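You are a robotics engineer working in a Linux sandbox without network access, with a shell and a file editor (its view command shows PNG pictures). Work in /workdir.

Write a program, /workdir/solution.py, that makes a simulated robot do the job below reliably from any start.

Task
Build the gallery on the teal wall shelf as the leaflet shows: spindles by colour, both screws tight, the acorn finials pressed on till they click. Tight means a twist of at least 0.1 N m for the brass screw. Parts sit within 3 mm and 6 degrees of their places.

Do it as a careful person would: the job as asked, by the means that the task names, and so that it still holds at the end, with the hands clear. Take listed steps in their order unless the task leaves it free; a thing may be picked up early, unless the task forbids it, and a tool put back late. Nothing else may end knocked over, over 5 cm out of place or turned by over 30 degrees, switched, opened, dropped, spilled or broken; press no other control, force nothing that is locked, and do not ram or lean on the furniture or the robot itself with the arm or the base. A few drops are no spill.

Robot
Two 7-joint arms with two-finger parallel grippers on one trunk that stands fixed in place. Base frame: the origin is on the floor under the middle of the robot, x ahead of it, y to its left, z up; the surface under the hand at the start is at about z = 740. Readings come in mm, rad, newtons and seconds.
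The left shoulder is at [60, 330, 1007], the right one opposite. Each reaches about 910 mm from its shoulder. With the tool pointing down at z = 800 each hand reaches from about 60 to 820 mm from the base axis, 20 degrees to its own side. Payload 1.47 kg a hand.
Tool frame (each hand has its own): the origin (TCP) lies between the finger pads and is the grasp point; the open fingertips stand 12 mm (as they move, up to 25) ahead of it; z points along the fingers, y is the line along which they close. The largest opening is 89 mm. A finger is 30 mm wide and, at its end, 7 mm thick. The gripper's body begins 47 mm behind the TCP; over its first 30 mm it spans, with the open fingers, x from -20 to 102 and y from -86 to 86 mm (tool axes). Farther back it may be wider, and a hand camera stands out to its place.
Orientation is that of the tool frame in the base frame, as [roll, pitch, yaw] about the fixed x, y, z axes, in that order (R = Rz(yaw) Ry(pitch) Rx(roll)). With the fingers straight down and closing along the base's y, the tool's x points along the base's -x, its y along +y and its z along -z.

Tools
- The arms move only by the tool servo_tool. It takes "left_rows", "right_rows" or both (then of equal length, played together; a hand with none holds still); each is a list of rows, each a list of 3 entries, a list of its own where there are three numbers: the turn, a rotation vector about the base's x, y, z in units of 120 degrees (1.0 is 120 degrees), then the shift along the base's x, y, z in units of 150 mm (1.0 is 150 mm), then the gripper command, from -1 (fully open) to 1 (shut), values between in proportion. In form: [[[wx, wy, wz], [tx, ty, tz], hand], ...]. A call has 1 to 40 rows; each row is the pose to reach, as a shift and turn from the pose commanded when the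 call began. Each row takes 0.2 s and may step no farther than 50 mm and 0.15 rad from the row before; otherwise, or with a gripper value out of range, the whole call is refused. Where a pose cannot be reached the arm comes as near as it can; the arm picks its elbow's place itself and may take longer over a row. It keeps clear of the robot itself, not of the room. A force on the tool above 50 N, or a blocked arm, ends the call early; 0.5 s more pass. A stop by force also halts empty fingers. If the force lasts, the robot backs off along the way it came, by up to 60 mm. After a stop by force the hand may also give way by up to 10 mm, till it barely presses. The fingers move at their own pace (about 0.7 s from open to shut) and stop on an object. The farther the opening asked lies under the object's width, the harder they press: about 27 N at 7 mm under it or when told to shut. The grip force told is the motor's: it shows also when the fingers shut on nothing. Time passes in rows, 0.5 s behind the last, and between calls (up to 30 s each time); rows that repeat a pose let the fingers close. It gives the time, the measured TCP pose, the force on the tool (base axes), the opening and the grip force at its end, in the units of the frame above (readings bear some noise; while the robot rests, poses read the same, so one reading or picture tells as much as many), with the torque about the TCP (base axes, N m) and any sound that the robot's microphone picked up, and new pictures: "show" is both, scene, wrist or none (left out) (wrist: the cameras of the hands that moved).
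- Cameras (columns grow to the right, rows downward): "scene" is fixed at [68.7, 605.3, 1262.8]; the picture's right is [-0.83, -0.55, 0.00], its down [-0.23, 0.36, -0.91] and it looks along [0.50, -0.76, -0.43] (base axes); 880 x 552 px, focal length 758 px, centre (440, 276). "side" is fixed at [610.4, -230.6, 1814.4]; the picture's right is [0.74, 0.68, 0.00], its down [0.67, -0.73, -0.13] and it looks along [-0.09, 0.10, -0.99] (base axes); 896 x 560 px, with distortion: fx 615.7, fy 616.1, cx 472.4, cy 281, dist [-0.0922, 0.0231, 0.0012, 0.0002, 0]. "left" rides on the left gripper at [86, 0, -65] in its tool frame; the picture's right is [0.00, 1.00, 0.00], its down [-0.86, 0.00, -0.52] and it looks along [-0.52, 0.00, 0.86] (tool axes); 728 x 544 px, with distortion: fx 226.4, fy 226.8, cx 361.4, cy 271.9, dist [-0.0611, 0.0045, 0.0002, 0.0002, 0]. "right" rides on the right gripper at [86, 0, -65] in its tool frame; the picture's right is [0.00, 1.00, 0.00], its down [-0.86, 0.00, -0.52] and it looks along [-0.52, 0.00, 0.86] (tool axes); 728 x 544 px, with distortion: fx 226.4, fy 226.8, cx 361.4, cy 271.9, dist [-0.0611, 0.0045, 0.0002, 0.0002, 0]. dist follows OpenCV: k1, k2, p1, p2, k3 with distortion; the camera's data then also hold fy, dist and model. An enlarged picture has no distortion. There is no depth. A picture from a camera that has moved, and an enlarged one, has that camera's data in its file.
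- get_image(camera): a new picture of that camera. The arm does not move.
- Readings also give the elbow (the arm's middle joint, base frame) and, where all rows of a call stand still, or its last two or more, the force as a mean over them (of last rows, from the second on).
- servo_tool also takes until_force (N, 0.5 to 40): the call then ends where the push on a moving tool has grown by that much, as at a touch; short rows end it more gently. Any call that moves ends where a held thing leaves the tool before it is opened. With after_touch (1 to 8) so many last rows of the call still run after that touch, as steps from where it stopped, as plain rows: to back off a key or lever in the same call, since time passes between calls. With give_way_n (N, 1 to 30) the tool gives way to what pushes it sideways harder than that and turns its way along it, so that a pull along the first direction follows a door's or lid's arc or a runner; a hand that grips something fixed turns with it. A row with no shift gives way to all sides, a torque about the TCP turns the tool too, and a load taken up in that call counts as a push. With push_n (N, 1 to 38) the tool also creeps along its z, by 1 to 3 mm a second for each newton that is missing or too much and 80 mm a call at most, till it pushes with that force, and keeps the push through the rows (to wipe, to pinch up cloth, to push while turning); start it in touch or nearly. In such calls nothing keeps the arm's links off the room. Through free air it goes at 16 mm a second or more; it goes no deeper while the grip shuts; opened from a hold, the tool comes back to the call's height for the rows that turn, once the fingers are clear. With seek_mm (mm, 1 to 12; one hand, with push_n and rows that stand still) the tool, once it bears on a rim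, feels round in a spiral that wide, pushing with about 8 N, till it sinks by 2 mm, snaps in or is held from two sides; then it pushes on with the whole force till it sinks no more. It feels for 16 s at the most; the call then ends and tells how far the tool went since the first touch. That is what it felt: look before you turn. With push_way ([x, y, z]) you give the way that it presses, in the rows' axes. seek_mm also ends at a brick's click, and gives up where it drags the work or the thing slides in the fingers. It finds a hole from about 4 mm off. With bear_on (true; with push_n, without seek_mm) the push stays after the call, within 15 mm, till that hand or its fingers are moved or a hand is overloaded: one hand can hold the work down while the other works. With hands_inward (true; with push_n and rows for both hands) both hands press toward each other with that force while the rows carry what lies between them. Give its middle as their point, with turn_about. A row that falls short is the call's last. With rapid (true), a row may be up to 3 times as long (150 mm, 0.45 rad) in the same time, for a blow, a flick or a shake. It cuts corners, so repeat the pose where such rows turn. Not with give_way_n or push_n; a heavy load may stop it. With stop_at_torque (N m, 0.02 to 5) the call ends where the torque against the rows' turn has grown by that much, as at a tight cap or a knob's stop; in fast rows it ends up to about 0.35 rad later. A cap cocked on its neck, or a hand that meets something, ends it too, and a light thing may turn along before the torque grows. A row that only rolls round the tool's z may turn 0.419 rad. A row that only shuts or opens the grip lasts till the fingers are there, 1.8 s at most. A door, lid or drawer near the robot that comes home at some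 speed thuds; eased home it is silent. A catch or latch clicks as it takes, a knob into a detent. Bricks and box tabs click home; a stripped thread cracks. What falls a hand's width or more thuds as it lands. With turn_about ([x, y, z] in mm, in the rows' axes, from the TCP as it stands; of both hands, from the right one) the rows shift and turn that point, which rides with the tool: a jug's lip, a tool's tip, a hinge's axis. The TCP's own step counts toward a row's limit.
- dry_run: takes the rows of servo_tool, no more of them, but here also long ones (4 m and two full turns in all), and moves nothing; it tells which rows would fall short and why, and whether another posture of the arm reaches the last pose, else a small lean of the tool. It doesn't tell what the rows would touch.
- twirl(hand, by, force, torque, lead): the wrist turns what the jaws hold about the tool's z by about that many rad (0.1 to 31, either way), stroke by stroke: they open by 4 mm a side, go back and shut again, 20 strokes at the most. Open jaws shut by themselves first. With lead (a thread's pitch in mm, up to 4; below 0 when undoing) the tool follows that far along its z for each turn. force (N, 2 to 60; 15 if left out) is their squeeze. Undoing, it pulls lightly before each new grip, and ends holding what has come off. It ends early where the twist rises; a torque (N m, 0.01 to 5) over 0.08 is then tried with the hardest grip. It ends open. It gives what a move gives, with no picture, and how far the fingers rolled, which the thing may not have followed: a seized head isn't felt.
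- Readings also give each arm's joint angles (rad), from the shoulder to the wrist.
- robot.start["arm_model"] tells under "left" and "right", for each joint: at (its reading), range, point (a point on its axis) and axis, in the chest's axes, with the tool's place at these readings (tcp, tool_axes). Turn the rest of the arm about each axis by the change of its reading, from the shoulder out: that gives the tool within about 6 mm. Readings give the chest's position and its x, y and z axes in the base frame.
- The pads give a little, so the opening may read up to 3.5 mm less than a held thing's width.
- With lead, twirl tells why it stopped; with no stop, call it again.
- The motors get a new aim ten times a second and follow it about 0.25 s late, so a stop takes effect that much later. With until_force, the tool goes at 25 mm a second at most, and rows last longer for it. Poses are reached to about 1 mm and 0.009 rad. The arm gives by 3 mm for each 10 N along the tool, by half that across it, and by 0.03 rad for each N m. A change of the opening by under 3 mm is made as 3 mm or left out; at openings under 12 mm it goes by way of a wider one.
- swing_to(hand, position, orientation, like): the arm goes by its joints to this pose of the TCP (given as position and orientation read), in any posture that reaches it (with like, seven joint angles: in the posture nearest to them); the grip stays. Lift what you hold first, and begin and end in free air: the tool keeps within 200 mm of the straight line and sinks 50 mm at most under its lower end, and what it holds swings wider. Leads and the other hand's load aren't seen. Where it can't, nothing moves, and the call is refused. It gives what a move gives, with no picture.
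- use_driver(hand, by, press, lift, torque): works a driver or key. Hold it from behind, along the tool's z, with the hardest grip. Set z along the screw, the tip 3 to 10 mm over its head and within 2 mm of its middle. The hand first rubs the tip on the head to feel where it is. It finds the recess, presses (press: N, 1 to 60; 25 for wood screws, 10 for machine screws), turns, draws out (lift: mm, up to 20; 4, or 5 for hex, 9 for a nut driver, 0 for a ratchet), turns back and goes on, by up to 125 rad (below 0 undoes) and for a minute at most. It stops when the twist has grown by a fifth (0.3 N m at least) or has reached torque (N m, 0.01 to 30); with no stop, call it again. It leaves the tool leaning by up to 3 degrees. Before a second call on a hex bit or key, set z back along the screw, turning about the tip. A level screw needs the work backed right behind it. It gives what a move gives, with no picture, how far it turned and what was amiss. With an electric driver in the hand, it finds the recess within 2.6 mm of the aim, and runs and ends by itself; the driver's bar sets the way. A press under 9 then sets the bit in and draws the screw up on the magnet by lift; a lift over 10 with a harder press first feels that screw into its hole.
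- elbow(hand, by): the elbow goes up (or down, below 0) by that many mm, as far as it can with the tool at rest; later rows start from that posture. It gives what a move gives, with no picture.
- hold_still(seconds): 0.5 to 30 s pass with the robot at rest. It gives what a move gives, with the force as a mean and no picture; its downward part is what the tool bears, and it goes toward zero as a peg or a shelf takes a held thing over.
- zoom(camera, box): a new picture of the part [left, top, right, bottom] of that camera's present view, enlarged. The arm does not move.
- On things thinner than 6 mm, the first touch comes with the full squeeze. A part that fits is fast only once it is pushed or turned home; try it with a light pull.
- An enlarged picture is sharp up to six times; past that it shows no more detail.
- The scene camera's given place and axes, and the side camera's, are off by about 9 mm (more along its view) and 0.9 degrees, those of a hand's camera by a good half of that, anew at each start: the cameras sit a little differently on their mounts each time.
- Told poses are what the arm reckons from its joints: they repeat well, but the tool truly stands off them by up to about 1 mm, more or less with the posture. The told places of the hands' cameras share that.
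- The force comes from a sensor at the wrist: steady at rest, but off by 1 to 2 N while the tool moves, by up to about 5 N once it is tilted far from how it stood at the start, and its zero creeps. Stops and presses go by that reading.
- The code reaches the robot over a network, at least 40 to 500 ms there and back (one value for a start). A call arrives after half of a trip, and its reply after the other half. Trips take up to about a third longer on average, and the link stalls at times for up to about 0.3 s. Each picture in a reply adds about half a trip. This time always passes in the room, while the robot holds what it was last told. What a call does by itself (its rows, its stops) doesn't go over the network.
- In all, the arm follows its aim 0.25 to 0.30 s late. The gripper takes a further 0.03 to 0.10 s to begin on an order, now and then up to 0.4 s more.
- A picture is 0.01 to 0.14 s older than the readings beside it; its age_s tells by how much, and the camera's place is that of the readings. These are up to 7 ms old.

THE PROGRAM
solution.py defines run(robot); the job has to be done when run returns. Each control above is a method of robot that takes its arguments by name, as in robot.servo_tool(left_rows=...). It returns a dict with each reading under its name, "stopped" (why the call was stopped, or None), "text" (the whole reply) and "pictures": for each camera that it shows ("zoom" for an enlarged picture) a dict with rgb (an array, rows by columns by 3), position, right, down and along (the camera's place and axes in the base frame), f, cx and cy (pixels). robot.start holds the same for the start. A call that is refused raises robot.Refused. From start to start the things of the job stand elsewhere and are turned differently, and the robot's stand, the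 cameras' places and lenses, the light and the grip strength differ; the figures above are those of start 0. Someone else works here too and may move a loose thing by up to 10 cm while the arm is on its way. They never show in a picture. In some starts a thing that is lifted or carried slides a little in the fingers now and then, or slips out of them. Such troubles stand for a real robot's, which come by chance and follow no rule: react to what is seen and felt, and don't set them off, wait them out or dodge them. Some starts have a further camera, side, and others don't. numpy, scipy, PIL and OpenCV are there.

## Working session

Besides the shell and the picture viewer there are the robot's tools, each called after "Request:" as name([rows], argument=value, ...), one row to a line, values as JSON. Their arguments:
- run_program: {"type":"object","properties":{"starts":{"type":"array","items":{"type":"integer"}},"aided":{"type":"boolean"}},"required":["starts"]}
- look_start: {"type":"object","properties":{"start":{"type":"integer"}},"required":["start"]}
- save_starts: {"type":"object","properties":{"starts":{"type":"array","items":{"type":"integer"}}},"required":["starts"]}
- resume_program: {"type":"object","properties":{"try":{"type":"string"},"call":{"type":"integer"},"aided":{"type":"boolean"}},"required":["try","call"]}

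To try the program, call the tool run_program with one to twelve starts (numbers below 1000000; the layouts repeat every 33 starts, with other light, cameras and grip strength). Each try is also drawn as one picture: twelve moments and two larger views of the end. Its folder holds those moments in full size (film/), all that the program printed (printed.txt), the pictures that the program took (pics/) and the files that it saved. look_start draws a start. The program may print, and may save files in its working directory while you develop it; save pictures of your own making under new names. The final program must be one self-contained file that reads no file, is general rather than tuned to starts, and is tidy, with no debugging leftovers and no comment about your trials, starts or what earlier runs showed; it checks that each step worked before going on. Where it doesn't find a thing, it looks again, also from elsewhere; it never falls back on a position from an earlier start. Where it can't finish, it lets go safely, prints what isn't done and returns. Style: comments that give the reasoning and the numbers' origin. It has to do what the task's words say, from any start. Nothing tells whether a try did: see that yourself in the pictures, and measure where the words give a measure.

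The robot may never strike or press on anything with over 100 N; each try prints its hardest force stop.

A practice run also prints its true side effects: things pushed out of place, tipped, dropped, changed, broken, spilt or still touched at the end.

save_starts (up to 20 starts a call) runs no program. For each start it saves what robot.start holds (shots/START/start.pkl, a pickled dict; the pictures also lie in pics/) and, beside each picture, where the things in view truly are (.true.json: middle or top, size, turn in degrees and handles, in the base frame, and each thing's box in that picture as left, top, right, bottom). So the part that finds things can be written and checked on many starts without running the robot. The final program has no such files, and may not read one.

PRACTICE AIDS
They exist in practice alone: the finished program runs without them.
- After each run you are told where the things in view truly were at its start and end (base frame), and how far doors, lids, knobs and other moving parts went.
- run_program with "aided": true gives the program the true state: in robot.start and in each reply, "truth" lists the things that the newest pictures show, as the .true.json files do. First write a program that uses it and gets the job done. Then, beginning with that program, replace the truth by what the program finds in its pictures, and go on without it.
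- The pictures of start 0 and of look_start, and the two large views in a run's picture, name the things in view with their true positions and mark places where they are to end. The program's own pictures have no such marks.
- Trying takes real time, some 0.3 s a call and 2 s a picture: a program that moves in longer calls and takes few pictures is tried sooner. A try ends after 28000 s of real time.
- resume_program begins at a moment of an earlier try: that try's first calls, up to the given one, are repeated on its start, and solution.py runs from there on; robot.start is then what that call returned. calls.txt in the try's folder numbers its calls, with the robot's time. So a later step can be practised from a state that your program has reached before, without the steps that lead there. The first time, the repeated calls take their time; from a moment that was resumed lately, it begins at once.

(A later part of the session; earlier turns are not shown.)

```bash
cd /workdir; cat src/c_vision.py; cat dev/t_tip2.py; cat dev/hooks.py; cat dev/main.py; grep -n "DRIVER" src/b_shapes.py
```

```text
# ---------------------------------------------------------------------------------------------
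# Vision: pictures, and fitting a shape's edges to them
# ---------------------------------------------------------------------------------------------

TABLE_GUESS = 740.0  # the height given for the work surface, used until the shelf has been touched


def camera_pose(picture):
    axes = np.stack([picture["right"], picture["down"], picture["along"]], 1)
    return frame(Rotation.from_matrix(axes).as_matrix(), picture["position"])


def to_lab(rgb):
    return cv2.cvtColor(rgb.astype(np.float32) / 255, cv2.COLOR_RGB2Lab)


def log_tone(rgb):
    """Logarithms of red over green, blue over green, and green. Shade leaves the first two as they are."""
    logs = np.log(rgb.astype(np.float32) + 4)
    return np.stack([logs[..., 0] - logs[..., 1], logs[..., 2] - logs[..., 1], logs[..., 1]], -1)


def white_balance(rgb):
    """Gains that make this picture grey on the whole, as the room, the table and the hand are."""
    red, blue, _ = np.median(log_tone(rgb), (0, 1))
    gains = np.exp([-red, 0, -blue])
    return gains / gains.min()


def likeness(tone, colour):
    """How well tones fit a colour, from 0 to 1.

    A colour is a middle tone and its spread. For metal those of its glint follow, which counts half.
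    """
    fits = [np.exp(-(((tone - middle) / spread) ** 2).sum(-1)) for middle, spread in np.float32(colour).reshape(-1, 2, 3)]
    return functools.reduce(lambda body, glint: np.maximum(body, glint / 2), fits)


def sample(image, pixels):
    pixels = pixels.astype(np.float32)
    return cv2.remap(image, pixels[..., 0], pixels[..., 1], cv2.INTER_LINEAR, borderMode=cv2.BORDER_REPLICATE)


class View:
    """An enlarged (so undistorted) picture of a hand camera, with the hand as it stood."""

    def __init__(self, picture, arm):
        self.rgb, self.f = np.minimum(picture["rgb"] * arm.mount.gains, 255).astype(np.uint8), picture["f"]
        self.centre = np.array([picture["cx"], picture["cy"]]) - 0.5
        self.size = np.array(self.rgb.shape[1::-1])
        self.mount = arm.mount
        self.told_tool, self.camera = arm.told_pose, arm.camera
        self.opening = arm.opening
        self.lab = cv2.GaussianBlur(to_lab(self.rgb), (0, 0), 0.8)

    def tone(self):
        """The picture's log tones, the third being by how much a small patch outshines what is around it."""
        tone = log_tone(cv2.GaussianBlur(self.rgb, (0, 0), 1.0))
        side = int(45 * self.f / max(self.eye[2] - TABLE_GUESS, 60))  # 45 mm is wider than any small part
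        tone[..., 2] = np.minimum(cv2.morphologyEx(tone[..., 2].copy(), cv2.MORPH_TOPHAT, np.ones((side, side))), 0.4)
        return tone

    @property
    def pose(self):
        return self.tool @ self.camera @ self.mount.correction

    @property
    def tool(self):
        return shifted(self.told_tool, self.mount.offset)

    @property
    def eye(self):
        return self.pose[:3, 3]

    @property
    def hand(self):
        plates, links = finger_solids(self.opening)
        return (plates.grown(0.4) + links.grown(1) + PALM).moved(self.tool)

    def project(self, points):
        local = apply(inverse(self.pose), points)
        return local[..., :2] / np.maximum(local[..., 2:], 1) * self.f + self.centre

    def shows(self, points, border=4):
        pixels = self.project(points)
        return ((pixels > border) & (pixels < self.size - 1 - border)).all(-1)

    def onto(self, pixels, height):
        """Where the rays through these pixels come down to that height."""
        rays = np.c_[(pixels - self.centre) / self.f, np.ones(len(pixels))] @ self.pose[:3, :3].T
        return self.eye + rays * (height - self.eye[2]) / np.minimum(rays[:, 2:], -0.01)

    def scale(self, point):
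        """Pixels to a millimetre at that point."""
        return self.f / max((point - self.eye) @ self.pose[:3, 2], 1)

    def outline(self, shape, pose, others=Solids()):
        """The shape's edges that this picture shows: points and tangents in the base frame, and their rows."""
        seen = shape.edges_seen_from(apply(inverse(pose), self.eye))
        seen = seen[self.shows(apply(pose, seen[:, :3]))]
        points = apply(pose, seen[:, :3])
        keep = ~(self.hand + others).hide(points + unit(self.eye - points), self.eye)
        return points[keep], seen[keep, 3:6] @ pose[:3, :3].T, seen[keep]

    def match(self, points, tangents, reach):
        """Looks across each piece of edge, `reach` mm to each side, for the picture's edge.

        Gives for each piece how its image moves across the edge as the point moves (px per mm), how
        far off the picture's edge lies (px), its contrast and the piece's length (px).
        """
        pixels = self.project(points)
        along = self.project(points + tangents / 2) - self.project(points - tangents / 2)
        length, along = np.linalg.norm(along, axis=1), unit(along)
        across = along @ [[0, 1], [-1, 0]]
        slope = np.stack([((self.project(points + 0.01 * e) - pixels) * across).sum(1) * 100 for e in np.eye(3)], 1)
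        span = max(2.0, reach * self.scale(points.mean(0)))
        steps = np.arange(-np.ceil(span) - 1.5, np.ceil(span) + 1.6, 0.5)
        line = pixels[:, None] + steps[:, None] * across[:, None]
        colours = sum(sample(self.lab, line + k * along[:, None]) for k in (-2, -1, 0, 1, 2)) / 5
        # Colour counts for more than lightness, which shadows and highlights change as well.
        contrast = np.linalg.norm((colours[:, 4:] - colours[:, :-4]) * (1, 1.5, 1.5), axis=2)
        steps, rows = steps[2:-2], np.arange(len(points))
        before, here, after = contrast[:, :-2], contrast[:, 1:-1], contrast[:, 2:]
        merit = np.sqrt(here) * ((here >= before) & (here > after)) * np.exp(-(steps[1:-1] / span) ** 2)
        best = merit.argmax(1)
        before, here, after = before[rows, best], here[rows, best], after[rows, best]
        offset = steps[1:-1][best] + 0.25 * (before - after) / np.minimum(before - 2 * here + after, -1e-6)
        found = merit[rows, best] > 0
        return slope, np.where(found, offset, span), np.where(found, here, 0), length


EDGE_CONTRAST = 2.5  # Lab units over two pixels; grain and wood figure stay under it
BLUR = 0.85  # px
MODEL_ERROR = 0.25  # how far a piece of edge may lie off its model, however sharp the picture


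def edge_weights(contrast, length):
    return np.clip(contrast / EDGE_CONTRAST - 0.7, 0, 1) * np.minimum(length / 4, 1)


def robust_step(jacobian, offsets, weights, tolerance, prior):
    """One Gauss-Newton step in units of the prior's spread; edges beyond the tolerance fade out."""
    step = np.zeros(len(prior))
    for _ in range(5):
        w = weights / (1 + ((offsets - jacobian @ step) / tolerance) ** 2) ** 2
        step = np.linalg.solve(jacobian.T @ (jacobian * w[:, None]) + np.eye(len(prior)),
                               jacobian.T @ (w * offsets) - prior)
    return step


def fit(shape, guess, views, spread, reach=2.0, axes=np.eye(3), others=Solids(), pivot=None):
    """The pose near the guess at which the shape's edges meet the pictures' edges.

    `spread` says how far the guess may be off: three shifts and three turns along `axes`.
    """
    spread, state, pose = np.array(spread, float), np.zeros(6), guess
    pivot = apply(guess, shape.middle) if pivot is None else pivot
    for span in reach * np.array([1, 0.7, 0.5, 0.35, 0.25, 0.2]):
        rows = []
        for view in views:
            points, tangents, _ = view.outline(shape, pose, others)
            if len(points) > 5:
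                slope, offsets, contrast, length = view.match(points, tangents, span)
                lever = np.cross(points - pivot - axes @ (state * spread)[:3], slope)
                tolerance = np.full(len(points), max(0.8, 0.5 * span * view.scale(pivot)))
                weights = edge_weights(contrast, length) / (1 + (MODEL_ERROR * view.scale(pivot)) ** 2)
                rows.append((np.hstack([slope @ axes, lever @ axes]) * spread, offsets, weights, tolerance))
        if not rows:
            break
        state += robust_step(*map(np.concatenate, zip(*rows)), state)
        change = state * spread
        pose = shifted(turned(guess, axes @ change[3:], pivot), axes @ change[:3])
    return pose


def agreement(shape, pose, views, others=Solids(), tolerance=0.27):
    """The share of the shape's edges that the pictures bear out, and those edges' length in mm.

    An edge may lie off by the tolerance and by the blur of the lens. One between two faces of the
    same colour counts if it shows, but is not missed if it doesn't.
    """
    good = total = 0.0
    for view in views:
        points, tangents, seen = view.outline(shape, pose, others)
        if len(points) > 5:
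            scale = view.scale(points.mean(0))
            limit = tolerance * scale + BLUR
            _, offsets, contrast, length = view.match(points, tangents, 1.8 * limit / scale)
            credit = (np.abs(offsets) < limit) * np.clip(contrast / EDGE_CONTRAST - 0.8, 0, 1)
            good += (length * credit).sum() / scale
            total += (length * np.maximum(credit, shape.stand_out(seen, apply(inverse(pose), view.eye)))).sum() / scale
    return good / max(total, 1e-6), total


def best_fit(shape, guesses, view, spread, others=Solids(), tolerance=0.27, **options):
    """Fits from each guess and gives the best share and pose. Each guess comes with a handicap on its share."""
    best = -np.inf, 0.0, None
    for handicap, guess in sorted(guesses, key=lambda option: option[0]):
        if best[0] > 0.99 - handicap:
            break
        pose = fit(shape, guess, [view], spread, others=others, **options)
        share = min(agreement(part, pose, [view], others, tolerance)[0] for part in (shape, *TELLTALES.get(shape, ())))
        best = max(best, (share - handicap, share, pose), key=lambda option: option[0])
    return best[1:]


class Plan:
    """Pictures laid flat on a level plane, where moving a thing only shifts its outline.

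    One picture shows a whole thing as its camera sees it. Several agree only about what lies in the plane.
    """

    def __init__(self, views, centre, half, step, skip=Solids()):
        self.views, self.centre, self.step = views, np.array(centre, float), step
        self.eye = views[0].eye if len(views) == 1 else self.centre + 1e5 * UP
        self.count = int(half / step)
        ticks = np.arange(-self.count, self.count + 1) * step
        self.grid = self.centre + np.stack(np.meshgrid(ticks, ticks, [0.0], indexing="ij"), -1)[:, :, 0]
        wanted = skip.distance(self.grid.reshape(-1, 3)).reshape(self.grid.shape[:2]) > 0
        self.shown = [view.shows(self.grid) & wanted for view in views]
        self.likenesses = {}

    def flat(self, view, image):
        blur = 0.4 * self.step * view.scale(self.centre)
        return sample(cv2.GaussianBlur(image, (0, 0), blur) if blur > 1 else image, view.project(self.grid))

    def strength(self):
        """For eight directions: how clear an edge of that direction is at or next to each cell, 0 to 1."""
        best = np.zeros((8,) + self.grid.shape[:2], np.float32)
        for view, shown in zip(self.views, self.shown):
            lab = self.flat(view, view.lab) * np.float32([1, 1.5, 1.5])
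            dx, dy = cv2.Sobel(lab, -1, 0, 1) / 4, cv2.Sobel(lab, -1, 1, 0) / 4
            xx, xy, yy = (dx * dx).sum(2), (dx * dy).sum(2), (dy * dy).sum(2)
            angle = np.float32(np.arange(8) * np.pi / 8)[:, None, None]
            power = np.sqrt(np.maximum(xx * np.cos(angle) ** 2 + xy * np.sin(2 * angle) + yy * np.sin(angle) ** 2, 0))
            best = np.maximum(best, (power - 1.5 * np.roll(power, 4, 0) - 1) * shown)
        return np.stack([cv2.dilate(clear / (clear + 5), np.ones((2, 2))) for clear in best])

    def likeness(self, colour):
        if colour not in self.likenesses:
            self.likenesses[colour] = np.max([likeness(self.flat(view, view.tone), colour) * shown
                                              for view, shown in zip(self.views, self.shown)], 0)
        return self.likenesses[colour]

    def cells(self, points):
        flat = self.eye + (points - self.eye) * (self.centre[2] - self.eye[2]) / np.minimum(points[:, 2:] - self.eye[2], -1)
        return (flat - self.centre)[:, :2] / self.step + self.count

    def in_plane(self, points):
        return np.abs(points[:, 2] - self.centre[2]) < (np.inf if len(self.views) == 1 else 16)

    def gather(self, maps, cells, r):
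        """The mean of the maps at their cells, for each shift of all the cells by up to r."""
        total = np.zeros((2 * r + 1, 2 * r + 1), np.float32)
        inside = (np.abs(np.round(cells) - self.count) <= self.count - r).all(1).tolist()
        for values, (i, j) in itertools.compress(zip(maps, np.round(cells).astype(int).tolist()), inside):
            total += values[i - r:i + r + 1, j - r:j + r + 1]
        return total / max(len(cells), 1)

    def slide(self, shape, pose, radius, colour=None, pieces=64):
        """Slides the shape by up to `radius` to where its edges and colour fit best; gives the fit and the pose."""
        seen = shape.edges_seen_from(apply(inverse(pose), self.eye))
        seen = seen[self.in_plane(apply(pose, seen[:, :3]))]
        points, tangents = apply(pose, seen[:, :3]), seen[:, 3:6] @ pose[:3, :3].T
        ways = self.cells(points + tangents / 2) - self.cells(points - tangents / 2)
        lengths = np.cumsum(np.linalg.norm(ways, axis=1))
        chosen = np.searchsorted(lengths, (np.arange(pieces) + 0.5) / pieces * lengths[-1])
        directions = np.round(np.arctan2(ways[chosen, 1], ways[chosen, 0]) / (np.pi / 8) + 4).astype(int) % 8
        r = int(radius / self.step)
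        total = self.gather([self.strength[k] for k in directions], self.cells(points[chosen]) + 0.5, r)
        if colour is not None:
            core = apply(pose, shape.core)
            core = core[self.in_plane(core)]
            total *= 0.2 + 0.8 * self.gather(itertools.repeat(self.likeness(colour)), self.cells(core), r)
        i, j = np.unravel_index(total.argmax(), total.shape)
        gain = self.step * (self.eye[2] - points[:, 2].mean()) / (self.eye[2] - self.centre[2])
        return float(total[i, j]), shifted(pose, gain * np.array([i - r, j - r, 0]))

    def search(self, shape, guesses, radius, colour=None, pieces=64):
        """Slides each guess; gives their fits and poses, the best first."""
        return sorted((self.slide(shape, guess, radius, colour, pieces) for guess in guesses), key=lambda found: -found[0])


def blobs(mask):
    """The connected patches of a mask as arrays of cell indices, the largest first."""
    count, labels, stats, _ = cv2.connectedComponentsWithStats(mask.astype(np.uint8))
    found = []
    for k in 1 + np.argsort(-stats[1:, 4]):
        left, top, width, height, _ = stats[k]
        found.append(np.argwhere(labels[top:top + height, left:left + width] == k) + (top, left))
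    return found
from t_tip import *
def find_tip(view, held, full=False):
    pose = view.tool @ held
    grip, sideways = apply(pose, np.mean(HOLDS[DRIVER][0].zone) * UP), view.tool[:3, 1]
    shifts = np.stack(np.meshgrid(np.arange(-14, 14.1, 0.25), np.arange(-3, 3.1, 0.25)), -1).reshape(-1, 1, 2)
    tips = pose[:3, 3] + shifts @ np.array([np.cross(sideways, pose[:3, 2]), sideways])
    axes = unit(grip - tips)
    across = unit(np.cross(axes, tips - view.eye))

    def contrast(points, way):
        a, b = (sample(view.lab, view.project(points + side * way)) for side in (0.55, -0.55))
        return np.minimum(np.linalg.norm(a - b, axis=-1) / CAP, 1).mean(1)

    def flanks(low, high):
        shaft = tips + np.linspace(low, high, 14)[:, None] * axes
        return (contrast(shaft + 2.9 * across, across) + contrast(shaft - 2.9 * across, across)) / 2

    end = contrast(tips + np.array([-2.4, -2, -1.6, -1.2, 1.2, 1.6, 2, 2.4])[:, None] * across, np.cross(across, axes))
    scores = flanks(4, 35) - flanks(-25, -5) + end
    best = scores.argmax()
    far=np.linalg.norm(tips[:,0]-tips[best,0],axis=1)>2.5
    return scores[best],scores[far].max(),apply(inverse(view.tool),tips[best,0])
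CAP=12
def held_of(tip,grip):
    ax=unit(grip-tip);return frame(np.stack([np.cross(EY,ax),EY,ax],1)@np.eye(3),tip)
if __name__=='__main__':
  ims=[];lab=[]
  for run in sys.argv[1:]:
    txt=open(f'/workdir/runs/024_start{run}/log.txt').read()
    picks=[(int(m.group(1)),np.array(m.group(2).split(),float),np.array(m.group(3).split(),float)) for m in re.finditer(r'\[ *(\d+) +[0-9.]+\] picked \[([^]]*)\] \[([^]]*)\]',txt)]
    for c,n,s,tip in driver_views('024_start'+run)[:8]:
        _,o,ax=[p for p in picks if p[0]<c][-1]
        v=load('024_start'+run,n);held=held_of(o,o+155*unit(ax));s,s2,tip=find_tip(v,held)
        p=v.project(apply(v.tool,tip));sc=v.scale(apply(v.tool,tip));h=14*sc
        M=np.array([[95/h,0,95-p[0]*95/h],[0,95/h,95-p[1]*95/h]])
        im=cv2.warpAffine(v.rgb,M,(190,190),flags=cv2.INTER_CUBIC);cv2.line(im,(0,95),(40,95),(255,0,0),1);cv2.line(im,(95,170),(95,190),(255,0,0),1)
        ims.append(im);lab.append(f'{run}:{c} {s:.2f} {s2:.2f} {(tip-o)[2]:.1f} {(tip-o)[1]:.1f}')
  mont(ims,8,'/workdir/pics/m.png',1,lab)
import pickle as _pk, time as _time
_LOG=open('log.txt','w',buffering=1);_N=[0];_CALLS=[0];_ROBOT=[None];_T=[0.];_TRUTH=[None]
np.set_printoptions(precision=2,suppress=True,linewidth=200)
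def log(*a): print(f'[{_CALLS[0]:3d} {_T[0]:6.1f}]',*a,file=_LOG)
_vi=View.__init__
def _view_init(self,picture,arm):
    _vi(self,picture,arm);self.n=_N[0];_N[0]+=1
    pic={k:v for k,v in picture.items() if k!='rgb'}
    _pk.dump(dict(jpg=cv2.imencode('.webp',picture['rgb'],[cv2.IMWRITE_WEBP_QUALITY,101])[1],pic=pic,name=arm.name,tool=arm.told_pose,opening=arm.opening,correction=arm.mount.correction,offset=arm.mount.offset,gains=arm.mount.gains,camera=arm.camera,truth=arm.reading.get('truth'),call=_CALLS[0]),open(f'v{self.n:03d}.pkl','wb'))
    log('view',self.n,arm.name,'f',round(self.f))
View.__init__=_view_init
_call=Arm.call
def _logged_call(self,control,**a):
    _CALLS[0]+=1;c0=_time.process_time()
    try: r=_call(self,control,**a)
    except Trouble as e:
        _CALLS[0]-=isinstance(e,Refusal);log('  REFUSED',control,e);raise
    _T[0]=self.reading['t'];_TRUTH[0]=r.get('truth',_TRUTH[0])
    if control not in('zoom','hold_still'):
        R=self.told_pose
        rows=a.get(self.name+'_rows')
        extra=[l for l in r['text'].split('\n') if not l.startswith(('t:','left_','right_','chest','left joints','right joints','stopped'))]
        if len(extra)>4: extra=extra[-4:]
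        log('  ',self.name[0],control,len(rows) if rows else '',{k:v for k,v in a.items() if k not in('hand','position','orientation','like','left_rows','right_rows')} or '','p',self.pose[:3,3].round(1),'yaw %.0f tilt %.0f'%(azimuth(np.cross(R[:3,1],-UP))/DEG,np.arctan2(R[2,0],-R[2,2])/DEG),'w',self.opening,self.value('grasp_force'),'F',self.value('wrist_force'),'T',self.value('ft_torque'),'q',self.joints,(r['stopped'] or '')[:90],extra or '')
    return r
Arm.call=_logged_call
def yt(p): return 'yaw %.0f tilt %.0f'%(azimuth(np.cross(p[:3,1],-UP))/DEG,np.arctan2(p[2,0],-p[2,2])/DEG)
def checkpoint(job):
    if not job.steps: return
    w=job.world;seats=[s for st in job.steps for s in st]
    d=dict(shelf=w.shelf,board=w.board,things=[(t.kind.name,t.pose,t.merit,t.set_aside,seats.index(t.seat) if t.seat else None) for t in w.things],
      arms=[(a.mount.correction,a.mount.offset,a.mount.gains,a.aim,a.grip,a.lens,a.camera,a.shoulder) for a in job.arms],calls=_CALLS[0],n=_N[0],extra=[(s.fast,s.pose,s.entry,s.checked) for s in seats],home=job.homes.get(DRIVERS))
    _pk.dump(d,open(f'cp{_CALLS[0]:04d}.pkl','wb'));log('CHECKPOINT',_CALLS[0],sum(s.thing is not None for s in seats),'cpu %.0f'%_time.process_time())
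def restore(robot,f):
    d=_pk.load(open(f,'rb'));job=Bench.__new__(Bench);job.arms=[];job.focus=d['shelf'][:3,3];job.shelf_in_doubt=False;job.homes={} if d.get('home') is None else {DRIVERS:d['home']}
    for name,v in zip(('left','right'),d['arms']):
        a=Arm.__new__(Arm);a.robot,a.name,a.side=robot,name,1 if name=='left' else -1
        a.mount=Mount(v[2]);a.mount.correction,a.mount.offset=v[:2];a.aim,a.grip,a.lens,a.camera,a.shoulder=v[3:];a.load=np.zeros((0,3));a.reading={};a.clicks=0;job.arms.append(a)
    job.left,job.right=job.arms;job.world=w=World(d['shelf']);w.board=d['board'];job.steps=leaflet_steps(w.shelf);seats=[s for st in job.steps for s in st]
    K={k.name:k for k in SMALL_KINDS+LONG_KINDS}
    for n,p,m,sa,si in d['things']:
        t=Thing(K[n],p);t.merit,t.set_aside=m,sa;w.things.append(t)
        if si is not None: t.seat=seats[si];t.seat.thing=t
    for s,x in zip(seats,d['extra']):
        if len(x)==4: s.fast,s.pose,s.entry,s.checked=x
        else:
            rim=s.rim[2];s.fast,s.pose=x
            if s.kind is SCREWS and s.pose[2,3]<rim-SHANK+.5: s.entry=SHANK
        if s.thing: s.thing.pose=s.pose
    _CALLS[0]=d['calls'];_N[0]=d['n']
    for a in job.arms: a.call('hold_still',seconds=0.5)
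    return job
def last_error(e):
    import traceback
    return traceback.format_exc() if not isinstance(e,Trouble) else ''
def log_thing(t,length,colour): t.debug=t.share,length,colour

def yaws_of(arm,seat):
    if _TRUTH[0] is None: return ''
    arm.look_at(seat.rim,20)
    return [(t['name'][:2],int(t['centre'][2]),int(t['yaw'])) for t in _TRUTH[0] if ('screw' in t['name'] or 'post' in t['name']) and abs(t['centre'][1]-seat.rim[1])<20 and abs(t['centre'][0]-seat.rim[0])<20]
def experiment(bench,errand,goal,seen): return goal,seen
_run=run
def run(robot):
    try: _run(robot)
    except Exception:
        import traceback;log('CRASH',traceback.format_exc());print(traceback.format_exc()[-600:])
242:DRIVER = Shape(
246:DRIVER_TIP = Shape(  # its four blades, two of them along x, and the rim at which the round shank ends
```

```bash
cd /workdir; sed -n 236,283p src/b_shapes.py; cat dev/t_tip.py dev/cpw.py dev/t_why.py dev/t_v.py dev/ld.py; cat dev/res.sh dev/x_res.py; cat build.py
```

```text
    drum(3, (0, SHANK)) + drum(5.5, (SHANK, SCREW_LENGTH)), rim_edges((0, 0, SCREW_LENGTH), 2.85),
    profile=[(1.9, 0), (2.95, 1.6), (2.95, SHANK), (5.4, SHANK + 0.01), (5.4, 26), (4.55, SCREW_LENGTH)], crease=35 * DEG)
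FINIAL = Shape(
    drum(11, (0, 9)) + drum(9.8, (9, 25)) + drum(5, (25, 29)), rim_edges((0, 0, 0), 6.6, -UP),
    profile=[(10.6, 0), (10.6, 8.7), (6.7, 11), (9.1, 15), (9.6, 17), (9.1, 19), (6.5, 24.8), (4.2, 27.2), (0.8, 29)])

DRIVER = Shape(
    drum(3, (0, 103)) + drum(13, (103, 130)) + drum(16.4, (130, 205.5)),
    profile=[(0.6, 0), (2.9, 3.6), (2.9, 103), (10, 104), (12.8, 107.5), (12.8, 114.8), (11.8, 123), (16.1, 148.5),
             (16.3, 185), (16, 198), (12.5, 202.7), (6.3, 205.5)])
DRIVER_TIP = Shape(  # its four blades, two of them along x, and the rim at which the round shank ends
    Solids(), *(line_edges(way * a + low * UP, way * b + high * UP, UP, UP, 0.7) for way in circle(1, 4)
                for a, low, b, high in ((0.8, 0, 2.9, 3.6), (2.9, 3.6, 2.9, 15))),
    profile=[(2.9, 15), (2.9, 18), (2.8, 19)], crease=100 * DEG)
LEAFLET = Shape(  # an A3 card that leans back by 30 degrees; here it stands upright, its face toward -x
    box((0, 8), (-240, 240), (0, 297)), box_edges((0, 0.1), (-210, 210), (0, 297), 6))

# The board with the blocks that are fixed on it: two spindle racks, the post rack and the screw block.
BOARD_THICKNESS = 9.0
BOARD_BOXES = [((-165, 165), (-400, 400), (0, 9)), ((-87.7, -51.7), (215, 375), (9, 35)),
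               ((-17.7, 18.3), (245, 350), (9, 35)), ((60.3, 100.3), (240, 350), (9, 24)),
               ((22.3, 48.3), (-290, -205), (9, 24))]
BOARD = Shape(sum((box(*bounds) for bounds in BOARD_BOXES), Solids()), *(box_edges(*bounds, 6) for bounds in BOARD_BOXES))


def finger_tip(opening):
    """How far the fingertips stand ahead of the TCP: they swing on 55 mm links (checked by touch)."""
    return np.sqrt(55.0 ** 2 - (opening / 2 - 8.5) ** 2) - 30.0


FINGER_HALF_WIDTH, FINGER_CORNER, PAD_LENGTH = 16.0, 3.0, 40.0
HAND_BODY = (box((-21, 24), (-50, 50), (-75, -46)) + box((-32, 34), (-52, 52), (-140, -75))
             + box((-53, -32), (-20, 20), (-124, -84)) + box((-42, 42), (-42, 42), (-215, -140))
             + box((-14, 14), (-14, 14), (-14, 14)).moved(frame(ry(-31 * DEG), (94, 0, -79)))
             + box((-30, 30), (-6, 6), (-6, 6)).moved(frame(ry(-33 * DEG), (60, 0, -108))))
PALM = box((-21, 28), (-54, 54), (-120, -45))  # what hides things from the hand's own camera


def finger_solids(opening):
    """Both fingers in the tool frame: their plates, and what carries the plates."""
    tip, half = finger_tip(opening), opening / 2
    corner = (np.interp(opening, (10, 40, 89), (53, 66, 82)), np.interp(opening, (10, 40, 89), (-44, -51, -69)))
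    plate = box((-FINGER_HALF_WIDTH, FINGER_HALF_WIDTH), (half, half + 7), (tip - 41, tip))
    links = (box((-8.5, 8.5), (half + 7, half + 13.5), (tip - 42, tip - 8.5))
             + box((-14, 14), (half + 2, half + 18), (tip - 70, tip - 41))
             + bar((half + 11, tip - 47), corner, 7.5, 7) + bar(corner, (42, -80), 7.5, 7))
    flip = frame(rz(np.pi))
    return plate + plate.moved(flip), links + links.moved(flip)
from ld import *
from mont import mont
import re,sys
def driver_views(run):
    txt=open(f'/workdir/runs/{run}/log.txt').read();out=[]
    for m in re.finditer(r'\[ *(\d+) +[0-9.]+\] driver (\S+) \[([^]]*)\]',txt):
        n=int(re.search(r'\[ *%s +[0-9.]+\] view (\d+)'%m.group(1),txt).group(1))
        out.append((int(m.group(1)),n,float(m.group(2)),np.array(m.group(3).split(),float)))
    return out
if __name__=='__main__':
  ims=[];lab=[]
  for run in sys.argv[1:]:
    for c,n,s,tip in driver_views('024_start'+run)[:8]:
        v=load('024_start'+run,n);p=v.project(apply(v.tool,tip));sc=v.scale(apply(v.tool,tip));h=14*sc
        M=np.array([[95/h,0,95-p[0]*95/h],[0,95/h,95-p[1]*95/h]])
        im=cv2.warpAffine(v.rgb,M,(190,190),flags=cv2.INTER_CUBIC);cv2.line(im,(0,95),(40,95),(255,0,0),1);cv2.line(im,(95,170),(95,190),(255,0,0),1)
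        ims.append(im);lab.append(f'{run}:{c} {s:.2f}')
  mont(ims,8,'/workdir/pics/m.png',1,lab)
from mkworld import *
import __main__
def bench_at(run,call):
    d=pickle.load(open(f'/workdir/runs/{run}/cp{call:04d}.pkl','rb'));i=int(run.split('start')[1])
    import os
    arms=arms_of(i if os.path.exists(f'/workdir/shots/{i}') else 0)
    for a,v in zip(arms,d['arms']):
        a.mount=Mount(v[2]);a.mount.correction,a.mount.offset=v[:2];a.aim,a.grip,a.lens,a.camera,a.shoulder=v[3:]
    w=World(d['shelf']);w.board=d['board'];steps=leaflet_steps(w.shelf);seats=[s for st in steps for s in st]
    for n,p,m,sa,si in d['things']:
        t=Thing(KINDS[n],p);t.merit,t.set_aside=m,sa;w.things.append(t)
        if si is not None: t.seat=seats[si];t.seat.thing=t
    for s,x in zip(seats,d['extra']): s.fast,s.pose,s.entry,s.checked=x
    return w,arms,steps
from mkworld import *
def built(w,upto):
    for step in leaflet_steps(w.shelf)[:upto]:
        for s in step:
            l=w.loose(s.kind)
            if l: t=l[0];s.thing=t;t.seat=s;t.pose=s.pose
def why(w,arms,t,seats,holds):
    S=w.solids(t);shape=t.shape
    for arm in arms:
      for hold in holds:
        for lean in hold.leans(t.pose):
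            picks=ways_to_hold(arm,hold,shape,[t.pose],lean,0.3,arm.joints)
            places=ways_to_hold(arm,hold,shape,[s.pose for s in seats],lean,0.1)
            if not picks: continue
            c,g=hold.grips(lean)
            op=hold.width+5;P,G=hand_points(op);best=(-99,)
            for _,base,_ in picks[:4]:
                for j,gg in enumerate(g[::3]):
                    D=(widened(S.near(t.middle,250),1)+t.solids).distances(apply(base@gg,P))-G
                    a,b=np.unravel_index(D.argmin(),D.shape)
                    best=max(best,(round(D.min(),1),3*j,int(a),tuple(P[b].round())))
            high=(fingertip_height(places[0][1]@g,hold.width)>seats[places[0][2]].floor+1.3) if places else np.zeros(len(g),bool)
            r=best_pick(arm,t,hold.width,c[high],g[high],picks,S) if high.any() else (None,None,None)
            print(arm.name,type(hold).__name__,'lean',round(lean/DEG),'picks',len(picks),'places',len(places),'high',high.sum(),len(g),'room',best,'pick',r[0],'place',None if r[1] is None else best_place(arm,seats,hold.width,r[1],places,S)[0])
if __name__=='__main__':
    w=world_of('009_start15');arms=arms_of(15)
    t=min(w.loose(SCREWS),key=lambda t:np.linalg.norm((t.middle-w.shelf[:3,3])[:2]-(47,-276)));print(apply(inverse(w.shelf),t.middle),w.shelf[:3,:3].T@t.pose[:3,2])
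    for o in w.things: print(o.kind.name,apply(inverse(w.shelf),o.middle).round(),o.pose[:3,2].round(2))
    built(w,4)
    for sp in spare_seats(w,t): why(w,arms[1:],t,sp,HOLDS[SCREW])
    f=min(w.loose(FINIALS),key=lambda t:np.linalg.norm((t.middle-w.shelf[:3,3])[:2]-(59,-356)))
    built(w,5);seats=leaflet_steps(w.shelf)[5]
    e=plan(arms,f,seats,w);f.pose=e.seat.pose;print(f.pose)
    why(w,arms,f,seats,HOLDS[FINIAL][:1])
from ld import *
from mont import mont
import sys,re
ims=[];lab=[]
for a in sys.argv[3:]:
    run,calls=a.split(':');txt=open(f'/workdir/runs/{run}/log.txt').read()
    for c in calls.split(','):
        n=int(re.search(r'\[ *%s +[0-9.]+\] view (\d+)'%c,txt).group(1));ims.append(load(run,n).rgb);lab.append(f'{c} v{n}')
mont(ims,int(sys.argv[1]),'/workdir/pics/m.png',float(sys.argv[2]),lab)
import pickle,glob,types,cv2,numpy as np
import lib
from lib import *
np.set_printoptions(precision=2,suppress=True,linewidth=200)
@functools.lru_cache(None)
def gains_of(i,name): return white_balance(pickle.load(open(f'/workdir/shots/{i}/start.pkl','rb'))['pictures'][name]['rgb'])
def load(run,n):
    d=pickle.load(open(f'/workdir/runs/{run}/v{n:03d}.pkl','rb'))
    m=Mount(d['gains'] if 'gains' in d else gains_of(int(run.split('start')[1]),d['name']));m.correction,m.offset=d['correction'],d['offset']
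    arm=types.SimpleNamespace(mount=m,told_pose=d['tool'],opening=d['opening'],camera=d['camera'] if 'camera' in d else inverse(d['tool'])@camera_pose(d['pic']))
    v=View(dict(d['pic'],rgb=cv2.imdecode(d['jpg'],1)),arm);v.truth=d['truth'];v.name=d['name'];v.n=n
    return v
def draw(v,items,im=None):
    im=v.rgb.copy() if im is None else im
    for it in items:
        shape,pose=it[:2];col=it[2] if len(it)>2 else (255,0,0)
        P,T,_=v.outline(shape,pose)
        for a,b in zip(v.project(P-T*.3),v.project(P+T*.3)): cv2.line(im,tuple((a*16).astype(int).tolist()),tuple((b*16).astype(int).tolist()),col,1,cv2.LINE_AA,4)
    return im
def shelf_of(run): return pickle.load(open(f'/workdir/runs/{run}/shelf.pkl','rb'))
SV=[7,8,9,10,17,18,19,20]
def mosaic(views,shelf,z,xr=(-260,300),yr=(-540,540),step=0.6):
    X,Y=np.meshgrid(np.arange(xr[1],xr[0],-step),np.arange(yr[1],yr[0],-step),indexing='ij')
    G=apply(shelf,np.stack([X,Y,0*X+z],-1));best=np.full(X.shape,1e9);out=np.zeros(X.shape+(3,),np.uint8)
    for v in views:
        d=np.linalg.norm((G-v.eye)[...,:2],axis=-1);px=v.project(G);d[~v.shows(G)|(px[...,1]>470)]+=1e9
        m=d<best;out[m]=sample(v.rgb,px)[m];best=np.minimum(best,d)
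    return out
def gridded(im,xr,yr,step,every=50):
    im=im.copy()
    for x in range(-1000,1000,every):
        r=int((xr[1]-x)/step)
        if 0<=r<im.shape[0]: im[r,::3]=(255,0,255);cv2.putText(im,str(x),(2,r-2),0,.4,(255,0,255))
        c=int((yr[1]-x)/step)
        if 0<=c<im.shape[1]: im[::3,c]=(255,0,255);cv2.putText(im,str(x),(c+2,12),0,.4,(255,0,255))
    return im
#!/bin/bash
# res.sh RUN CALL [extra dev files]
cd /workdir; echo "RESUME='/workdir/runs/$1/cp$(printf %04d $2).pkl'" > dev/x_cp.py; shift; shift; python3 build.py dev/hooks.py dev/x_res.py dev/x_cp.py "$@"
_run=run
def run(robot):
    job=restore(robot,RESUME)
    globals()['Bench']=lambda robot: job
    try: _run(robot)
    except Exception:
        import traceback;log('CRASH',traceback.format_exc());print(traceback.format_exc()[-600:])
import sys,glob,re
src=''.join(open(f).read() for f in sorted(glob.glob('/workdir/src/*.py')))
open('/workdir/lib.py','w').write(src+"\ndef log(*a): pass\ndef checkpoint(*a): pass\ndef log_thing(t,length,colour): t.debug=t.share,length,colour\n")
if '--final' in sys.argv: src=re.sub(r'(?m)^ *(log|log_thing|checkpoint)\(.*\n','',src)
else:
    for f in sys.argv[1:]: src+='\n\n'+open(f).read()
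compile(src,'solution.py','exec')
open('/workdir/solution.py','w').write(src)
```

```bash
cd /workdir; for s in 0 11 15 19; do echo == $s; grep -n -E "picked|driver |CROSS|TWIST|tip at|swung|swing " runs/024_start$s/log.txt | awk '/driver /{f=1} f' | cut -c1-150 | head -24; done
```

```text
== 0
840:[798 1330.5] inspect screwdriver [ 672.97 -412.1   761.8 ] [-0.01 -1.    0.06] [  0.9  473.26   1.  ] moved [0.19 0.51 0.23]
849:[805 1344.6] picked [-143.91   -0.1    70.31] [ 0.93 -0.   -0.37] [ 0.8 -1.9  2.3]
851:[806 1346.0] swing 1.6 288 40 [ 0.45  0.26  0.19  1.9  -1.12  1.63  2.23]
858:[812 1355.8] driver 0.37 [-143.47   -0.71   71.41] [0.02 0.03 0.02 0.02 0.18 0.37 0.35 0.15 0.09 0.05 0.01]
860:[814 1357.5] CROSS -44.56172355489612 [('sq', 796, -93), ('br', 845, -133)]
861:[814 1357.5] swing 1.7 -42 40 [-0.24 -0.16  0.73  2.37 -1.38  0.99  2.13]
865:[817 1361.4] driver 0.26 [-143.48   -0.59   71.4 ] [0.03 0.02 0.03 0.08 0.26 0.26 0.25 0.16 0.13 0.05 0.02]
867:[819 1363.2] CROSS -42.08678311676063 [('sq', 796, -93), ('br', 845, -133)]
870:[821 1367.3] tip at [-0.44 -0.   -1.89]
873:[823 1372.7] swung None [ 0.02 -0.66 -2.81]
876:[825 1375.7] swung None [-0.   -0.6  -2.95]
880:[829 1380.5] TWIST 0.25 [('sq', 796, -93), ('br', 845, -155)]
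882:[830 1381.8] swing 1.7 108 40 [ 0.14  0.47  0.08  1.61  1.15  1.46 -2.08]
889:[835 1392.0] driver 0.14 [-143.58   -0.25   71.15] [0.02 0.04 0.05 0.07 0.12 0.14 0.13 0.12 0.13 0.08 0.04]
891:[837 1393.8] CROSS 34.49270925153904 [('sq', 796, 176), ('br', 845, 122)]
892:[837 1393.8] swing 1.8 127 40 [ 0.12  0.79  0.15  1.1   0.96  1.8  -2.03]
896:[840 1397.1] driver 0.21 [-143.64   -0.52   71.01] [0.03 0.04 0.03 0.14 0.21 0.21 0.21 0.18 0.15 0.09 0.03]
898:[842 1398.9] CROSS 12.989170213304252 [('sq', 796, 176), ('br', 845, 122)]
901:[844 1403.0] tip at [ 0.23 -0.03 -1.58]
904:[846 1408.0] swung None [ 0.72  1.33 -2.81]
907:[848 1411.0] swung None [ 0.63  1.24 -2.81]
911:[852 1415.7] TWIST 0.28 [('sq', 797, 176), ('br', 845, 103)]
924:[864 1436.8] inspect screwdriver [ 672.37 -412.25  761.55] [ 0.   -1.    0.07] [  0.9  453.23   1.  ] moved [-1.25  0.92 -1.37]
943:[879 1458.1] picked [-18.23   0.24  20.54] [1.   0.   0.01] [-0.1 -0.5  1.6]
== 11
898:[848 1679.3] inspect screwdriver [ 723.39 -411.93  761.68] [-0.   -1.    0.06] [  0.95 460.71   1.  ] moved [ 0.7   1.51 -0.1 ]
911:[858 1696.7] picked [-149.31   -0.97   54.67] [ 0.96  0.   -0.27] [ 0.9 -0.6  2. ]
913:[859 1698.4] swing 1.6 78 40 [-0.05  0.34 -0.34  1.87  1.35  1.6  -2.23]
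919:[863 1707.2] driver 0.29 [-148.46   -2.35   57.7 ] [ 0.01 -0.01 -0.    0.02  0.02  0.06  0.29  0.23  0.11  0.17  0.07]
921:[865 1709.3] CROSS -19.31792804474999 [('sq', 796, 87), ('br', 845, -129)]
922:[865 1709.3] swing 1.3 74 40 [-0.06  0.27 -0.3   1.95  1.37  1.49 -2.23]
926:[868 1712.5] driver 0.24 [-148.42   -2.43   57.82] [-0.01  0.01  0.02  0.02  0.23  0.22  0.24  0.11  0.12  0.12  0.09]
928:[870 1714.6] CROSS -28.024197485676975 [('sq', 796, 87), ('br', 845, -129)]
931:[872 1719.5] tip at [ 0.09  0.27 -2.49]
934:[874 1724.2] swung None [ 1.5   0.01 -3.46]
937:[876 1727.7] swung None [ 1.01  0.12 -3.51]
941:[880 1733.1] TWIST 0.16000000000000003 [('sq', 796, 87), ('br', 845, -130)]
943:[881 1735.0] swing 1.6 108 40 [ 0.22  0.67 -0.09  1.36  1.29  1.61 -2.08]
947:[884 1740.0] driver 0.22 [-148.88   -2.09   56.31] [-0.01 -0.    0.01  0.2   0.22  0.22  0.12  0.14  0.11  0.09  0.08]
949:[886 1742.3] CROSS 27.19062889042152 [('sq', 796, -93), ('br', 845, 126)]
950:[886 1742.3] swing 2.0 120 40 [ 0.15  0.94  0.01  0.92  1.17  1.83 -1.98]
954:[889 1745.9] driver 0.27 [-148.8    -1.97   56.61] [0.06 0.03 0.01 0.03 0.26 0.27 0.27 0.13 0.09 0.08 0.08]
956:[891 1748.1] CROSS 32.56266872960163 [('sq', 796, -93), ('br', 845, 126)]
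959:[893 1752.8] tip at [-0.24  0.15 -3.57]
962:[895 1758.3] swung None [ 1.08  1.95 -3.61]
965:[897 1761.9] swung None [ 1.21  1.77 -3.64]
969:[901 1767.4] TWIST 0.28 [('sq', 796, -94), ('br', 845, 96)]
982:[913 1793.7] inspect screwdriver [ 720.79 -413.61  762.77] [ 0.02 -1.    0.03] [  0.97 467.66   1.  ] moved [-1.29  0.01 -0.13]
997:[925 1821.2] picked [-18.69   0.03  18.4 ] [ 1.   -0.   -0.06] [ 0.8 -0.4  0.7]
== 15
892:[843 1555.7] inspect screwdriver [ 722.66 -312.29  761.52] [-0.01 -1.    0.06] [  0.97 466.14   1.  ] moved [ 0.54  0.75 -0.13]
900:[849 1570.7] picked [-149.91   -0.34   50.38] [ 0.97  0.   -0.24] [-1.4  0.   0.3]
902:[850 1572.3] swing 1.6 348 40 [ 0.56 -0.05 -0.06  2.35 -2.04  0.78  2.39]
907:[854 1579.2] driver 0.33 [-149.37   -1.41   52.5 ] [0.04 0.   0.01 0.01 0.03 0.32 0.33 0.32 0.11 0.06 0.06]
909:[856 1581.5] CROSS 24.714035043022285 [('sq', 796, -93), ('br', 845, 115)]
910:[856 1581.5] swing 2.4 118 40 [-0.22  0.88  0.18  1.04  0.97  1.97 -2.08]
916:[861 1592.4] driver 0.29 [-149.33   -1.35   52.66] [-0.    0.    0.01  0.03  0.29  0.25  0.28  0.12  0.11  0.12  0.11]
918:[863 1594.7] CROSS 21.73993328934806 [('sq', 796, -93), ('br', 845, 115)]
921:[865 1599.1] tip at [-0.09 -0.21 -1.58]
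924:[867 1604.4] swung None [ 0.65  1.6  -3.21]
927:[869 1607.8] swung None [ 0.59  1.57 -2.97]
931:[873 1613.0] TWIST 0.25 [('sq', 796, -94), ('br', 845, 94)]
933:[874 1614.8] swing 1.7 108 40 [ 0.24  0.78  0.13  1.22  1.25  1.41 -1.98]
937:[877 1619.2] driver 0.27 [-149.71   -1.7    51.22] [0.02 0.   0.02 0.25 0.26 0.27 0.11 0.11 0.12 0.15 0.16]
939:[879 1621.4] CROSS -2.746104215866002 [('sq', 796, -93), ('br', 845, 87)]
940:[879 1621.4] swing 2.0 90 40 [ 0.86  0.61 -0.64  1.63  1.8   1.37 -2.08]
947:[885 1629.5] driver 0.30 [-149.73   -1.58   51.12] [0.01 0.01 0.01 0.03 0.3  0.26 0.25 0.1  0.12 0.12 0.18]
949:[887 1631.7] CROSS -3.556358917057198 [('sq', 796, -93), ('br', 845, 87)]
952:[889 1636.5] tip at [ 0.26 -0.   -2.55]
955:[891 1641.9] swung None [ 0.79  0.07 -3.41]
958:[893 1645.2] swung None [ 1.02  0.68 -3.42]
962:[897 1650.4] TWIST 0.26 [('sq', 796, -93), ('br', 845, 66)]
977:[911 1677.5] inspect screwdriver [ 721.45 -310.43  761.15] [-0.03 -1.    0.06] [  0.98 465.05   1.  ] moved [-1.64  2.82 -1.29]
991:[922 1699.5] picked [-17.5    0.64  17.7 ] [ 1.   -0.   -0.06] [-1.7  1.6  0.9]
== 19
830:[791 1398.3] inspect screwdriver [ 673.89 -312.07  762.26] [-0.01 -1.    0.06] [  0.98 473.22   1.  ] moved [ 0.6   0.36 -0.03]
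838:[797 1411.3] picked [-149.36   -0.05   52.37] [ 0.96  0.   -0.26] [ 0.5 -0.9  2. ]
840:[798 1412.8] swing 1.5 108 40 [-0.18  0.5   0.03  1.62  1.08  1.79 -2.23]
846:[802 1421.8] driver 0.28 [-149.49    0.45   51.89] [-0.01  0.01  0.01  0.06  0.26  0.27  0.28  0.11  0.1   0.11  0.07]
848:[804 1424.0] CROSS 10.584872410930938 [('sq', 796, 177), ('br', 845, -167)]
849:[804 1424.0] swing 1.1 104 40 [-0.17  0.44  0.02  1.71  1.13  1.73 -2.23]
853:[807 1426.9] driver 0.31 [-149.46    0.7    52.  ] [0.06 0.07 0.03 0.04 0.28 0.29 0.31 0.11 0.14 0.13 0.1 ]
855:[809 1429.1] CROSS 11.218047509047874 [('sq', 796, 177), ('br', 845, -167)]
858:[811 1433.6] tip at [ 0.05 -0.2  -1.96]
861:[813 1438.0] swung None [ 0.9   0.48 -2.93]
864:[815 1441.3] swung None [ 1.22  1.16 -2.75]
868:[819 1446.4] TWIST 0.22999999999999998 [('sq', 796, 176), ('br', 845, 171)]
870:[820 1448.1] swing 1.5 108 40 [ 0.47  0.59 -0.16  1.51  1.43  1.46 -2.08]
874:[823 1452.4] driver 0.30 [-149.89    0.02   50.36] [-0.    0.01  0.03  0.27  0.29  0.3   0.06  0.14  0.15  0.15  0.09]
876:[825 1454.6] CROSS -3.0482489051637236 [('sq', 796, 86), ('br', 845, 176)]
877:[825 1454.6] swing 2.1 90 40 [ 1.03  0.47 -0.73  1.84  1.81  1.32 -2.13]
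884:[831 1462.2] driver 0.25 [-149.87    0.16   50.45] [0.07 0.08 0.06 0.04 0.25 0.25 0.25 0.09 0.1  0.12 0.11]
886:[833 1464.4] CROSS -2.538408917899152 [('sq', 796, 86), ('br', 845, 176)]
889:[835 1468.7] tip at [ 0.08  0.05 -1.92]
892:[837 1473.1] swung None [ 1.36  0.57 -2.86]
895:[839 1476.5] swung None [ 1.46  1.4  -2.81]
899:[843 1481.7] TWIST 0.21999999999999997 [('sq', 797, 86), ('br', 845, 157)]
914:[857 1506.3] inspect screwdriver [ 674.01 -311.05  762.29] [-0.02 -1.    0.06] [  0.99 431.5    1.  ] moved [ 0.12  2.64 -0.08]
928:[868 1533.5] picked [-17.88   0.39  16.13] [ 1.   -0.    0.01] [-0.2 -0.1  0. ]
```

```bash
cd /workdir; python3 build.py dev/hooks.py dev/main.py; ls runs/024_start1/cp* | tail -15; grep -n -E "TROUBLE|CHECKPOINT" runs/024_start1/log.txt | tail -50 | cut -c1-140
```

```text
runs/024_start1/cp0129.pkl
runs/024_start1/cp0153.pkl
runs/024_start1/cp0182.pkl
runs/024_start1/cp0209.pkl
runs/024_start1/cp0237.pkl
runs/024_start1/cp0244.pkl
runs/024_start1/cp0250.pkl
runs/024_start1/cp0256.pkl
runs/024_start1/cp0262.pkl
runs/024_start1/cp0268.pkl
runs/024_start1/cp0274.pkl
runs/024_start1/cp0280.pkl
runs/024_start1/cp0286.pkl
runs/024_start1/cp0292.pkl
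runs/024_start1/cp0298.pkl
54:[ 74  127.6] CHECKPOINT 74 0 cpu 46
90:[102  201.2] CHECKPOINT 102 1 cpu 52
124:[129  245.3] CHECKPOINT 129 2 cpu 58
155:[153  295.0] CHECKPOINT 153 3 cpu 76
191:[182  354.2] CHECKPOINT 182 4 cpu 94
225:[209  407.6] CHECKPOINT 209 5 cpu 109
260:[237  454.4] CHECKPOINT 237 6 cpu 118
267:[244  500.9] TROUBLE no screwdriver is found that can be gripped 
268:[244  500.9] CHECKPOINT 244 6 cpu 193
274:[250  553.4] TROUBLE no screwdriver is found that can be gripped 
275:[250  553.4] CHECKPOINT 250 6 cpu 266
281:[256  604.9] TROUBLE no screwdriver is found that can be gripped 
282:[256  604.9] CHECKPOINT 256 6 cpu 334
288:[262  655.2] TROUBLE no screwdriver is found that can be gripped 
289:[262  655.2] CHECKPOINT 262 6 cpu 409
295:[268  706.4] TROUBLE no screwdriver is found that can be gripped 
296:[268  706.4] CHECKPOINT 268 6 cpu 479
302:[274  757.9] TROUBLE no screwdriver is found that can be gripped 
303:[274  757.9] CHECKPOINT 274 6 cpu 550
309:[280  810.2] TROUBLE no screwdriver is found that can be gripped 
310:[280  810.2] CHECKPOINT 280 6 cpu 615
316:[286  859.4] TROUBLE no screwdriver is found that can be gripped 
317:[286  859.4] CHECKPOINT 286 6 cpu 679
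323:[292  911.0] TROUBLE no screwdriver is found that can be gripped 
324:[292  911.0] CHECKPOINT 292 6 cpu 741
330:[298  961.7] TROUBLE no screwdriver is found that can be gripped 
331:[298  961.7] CHECKPOINT 298 6 cpu 809
```

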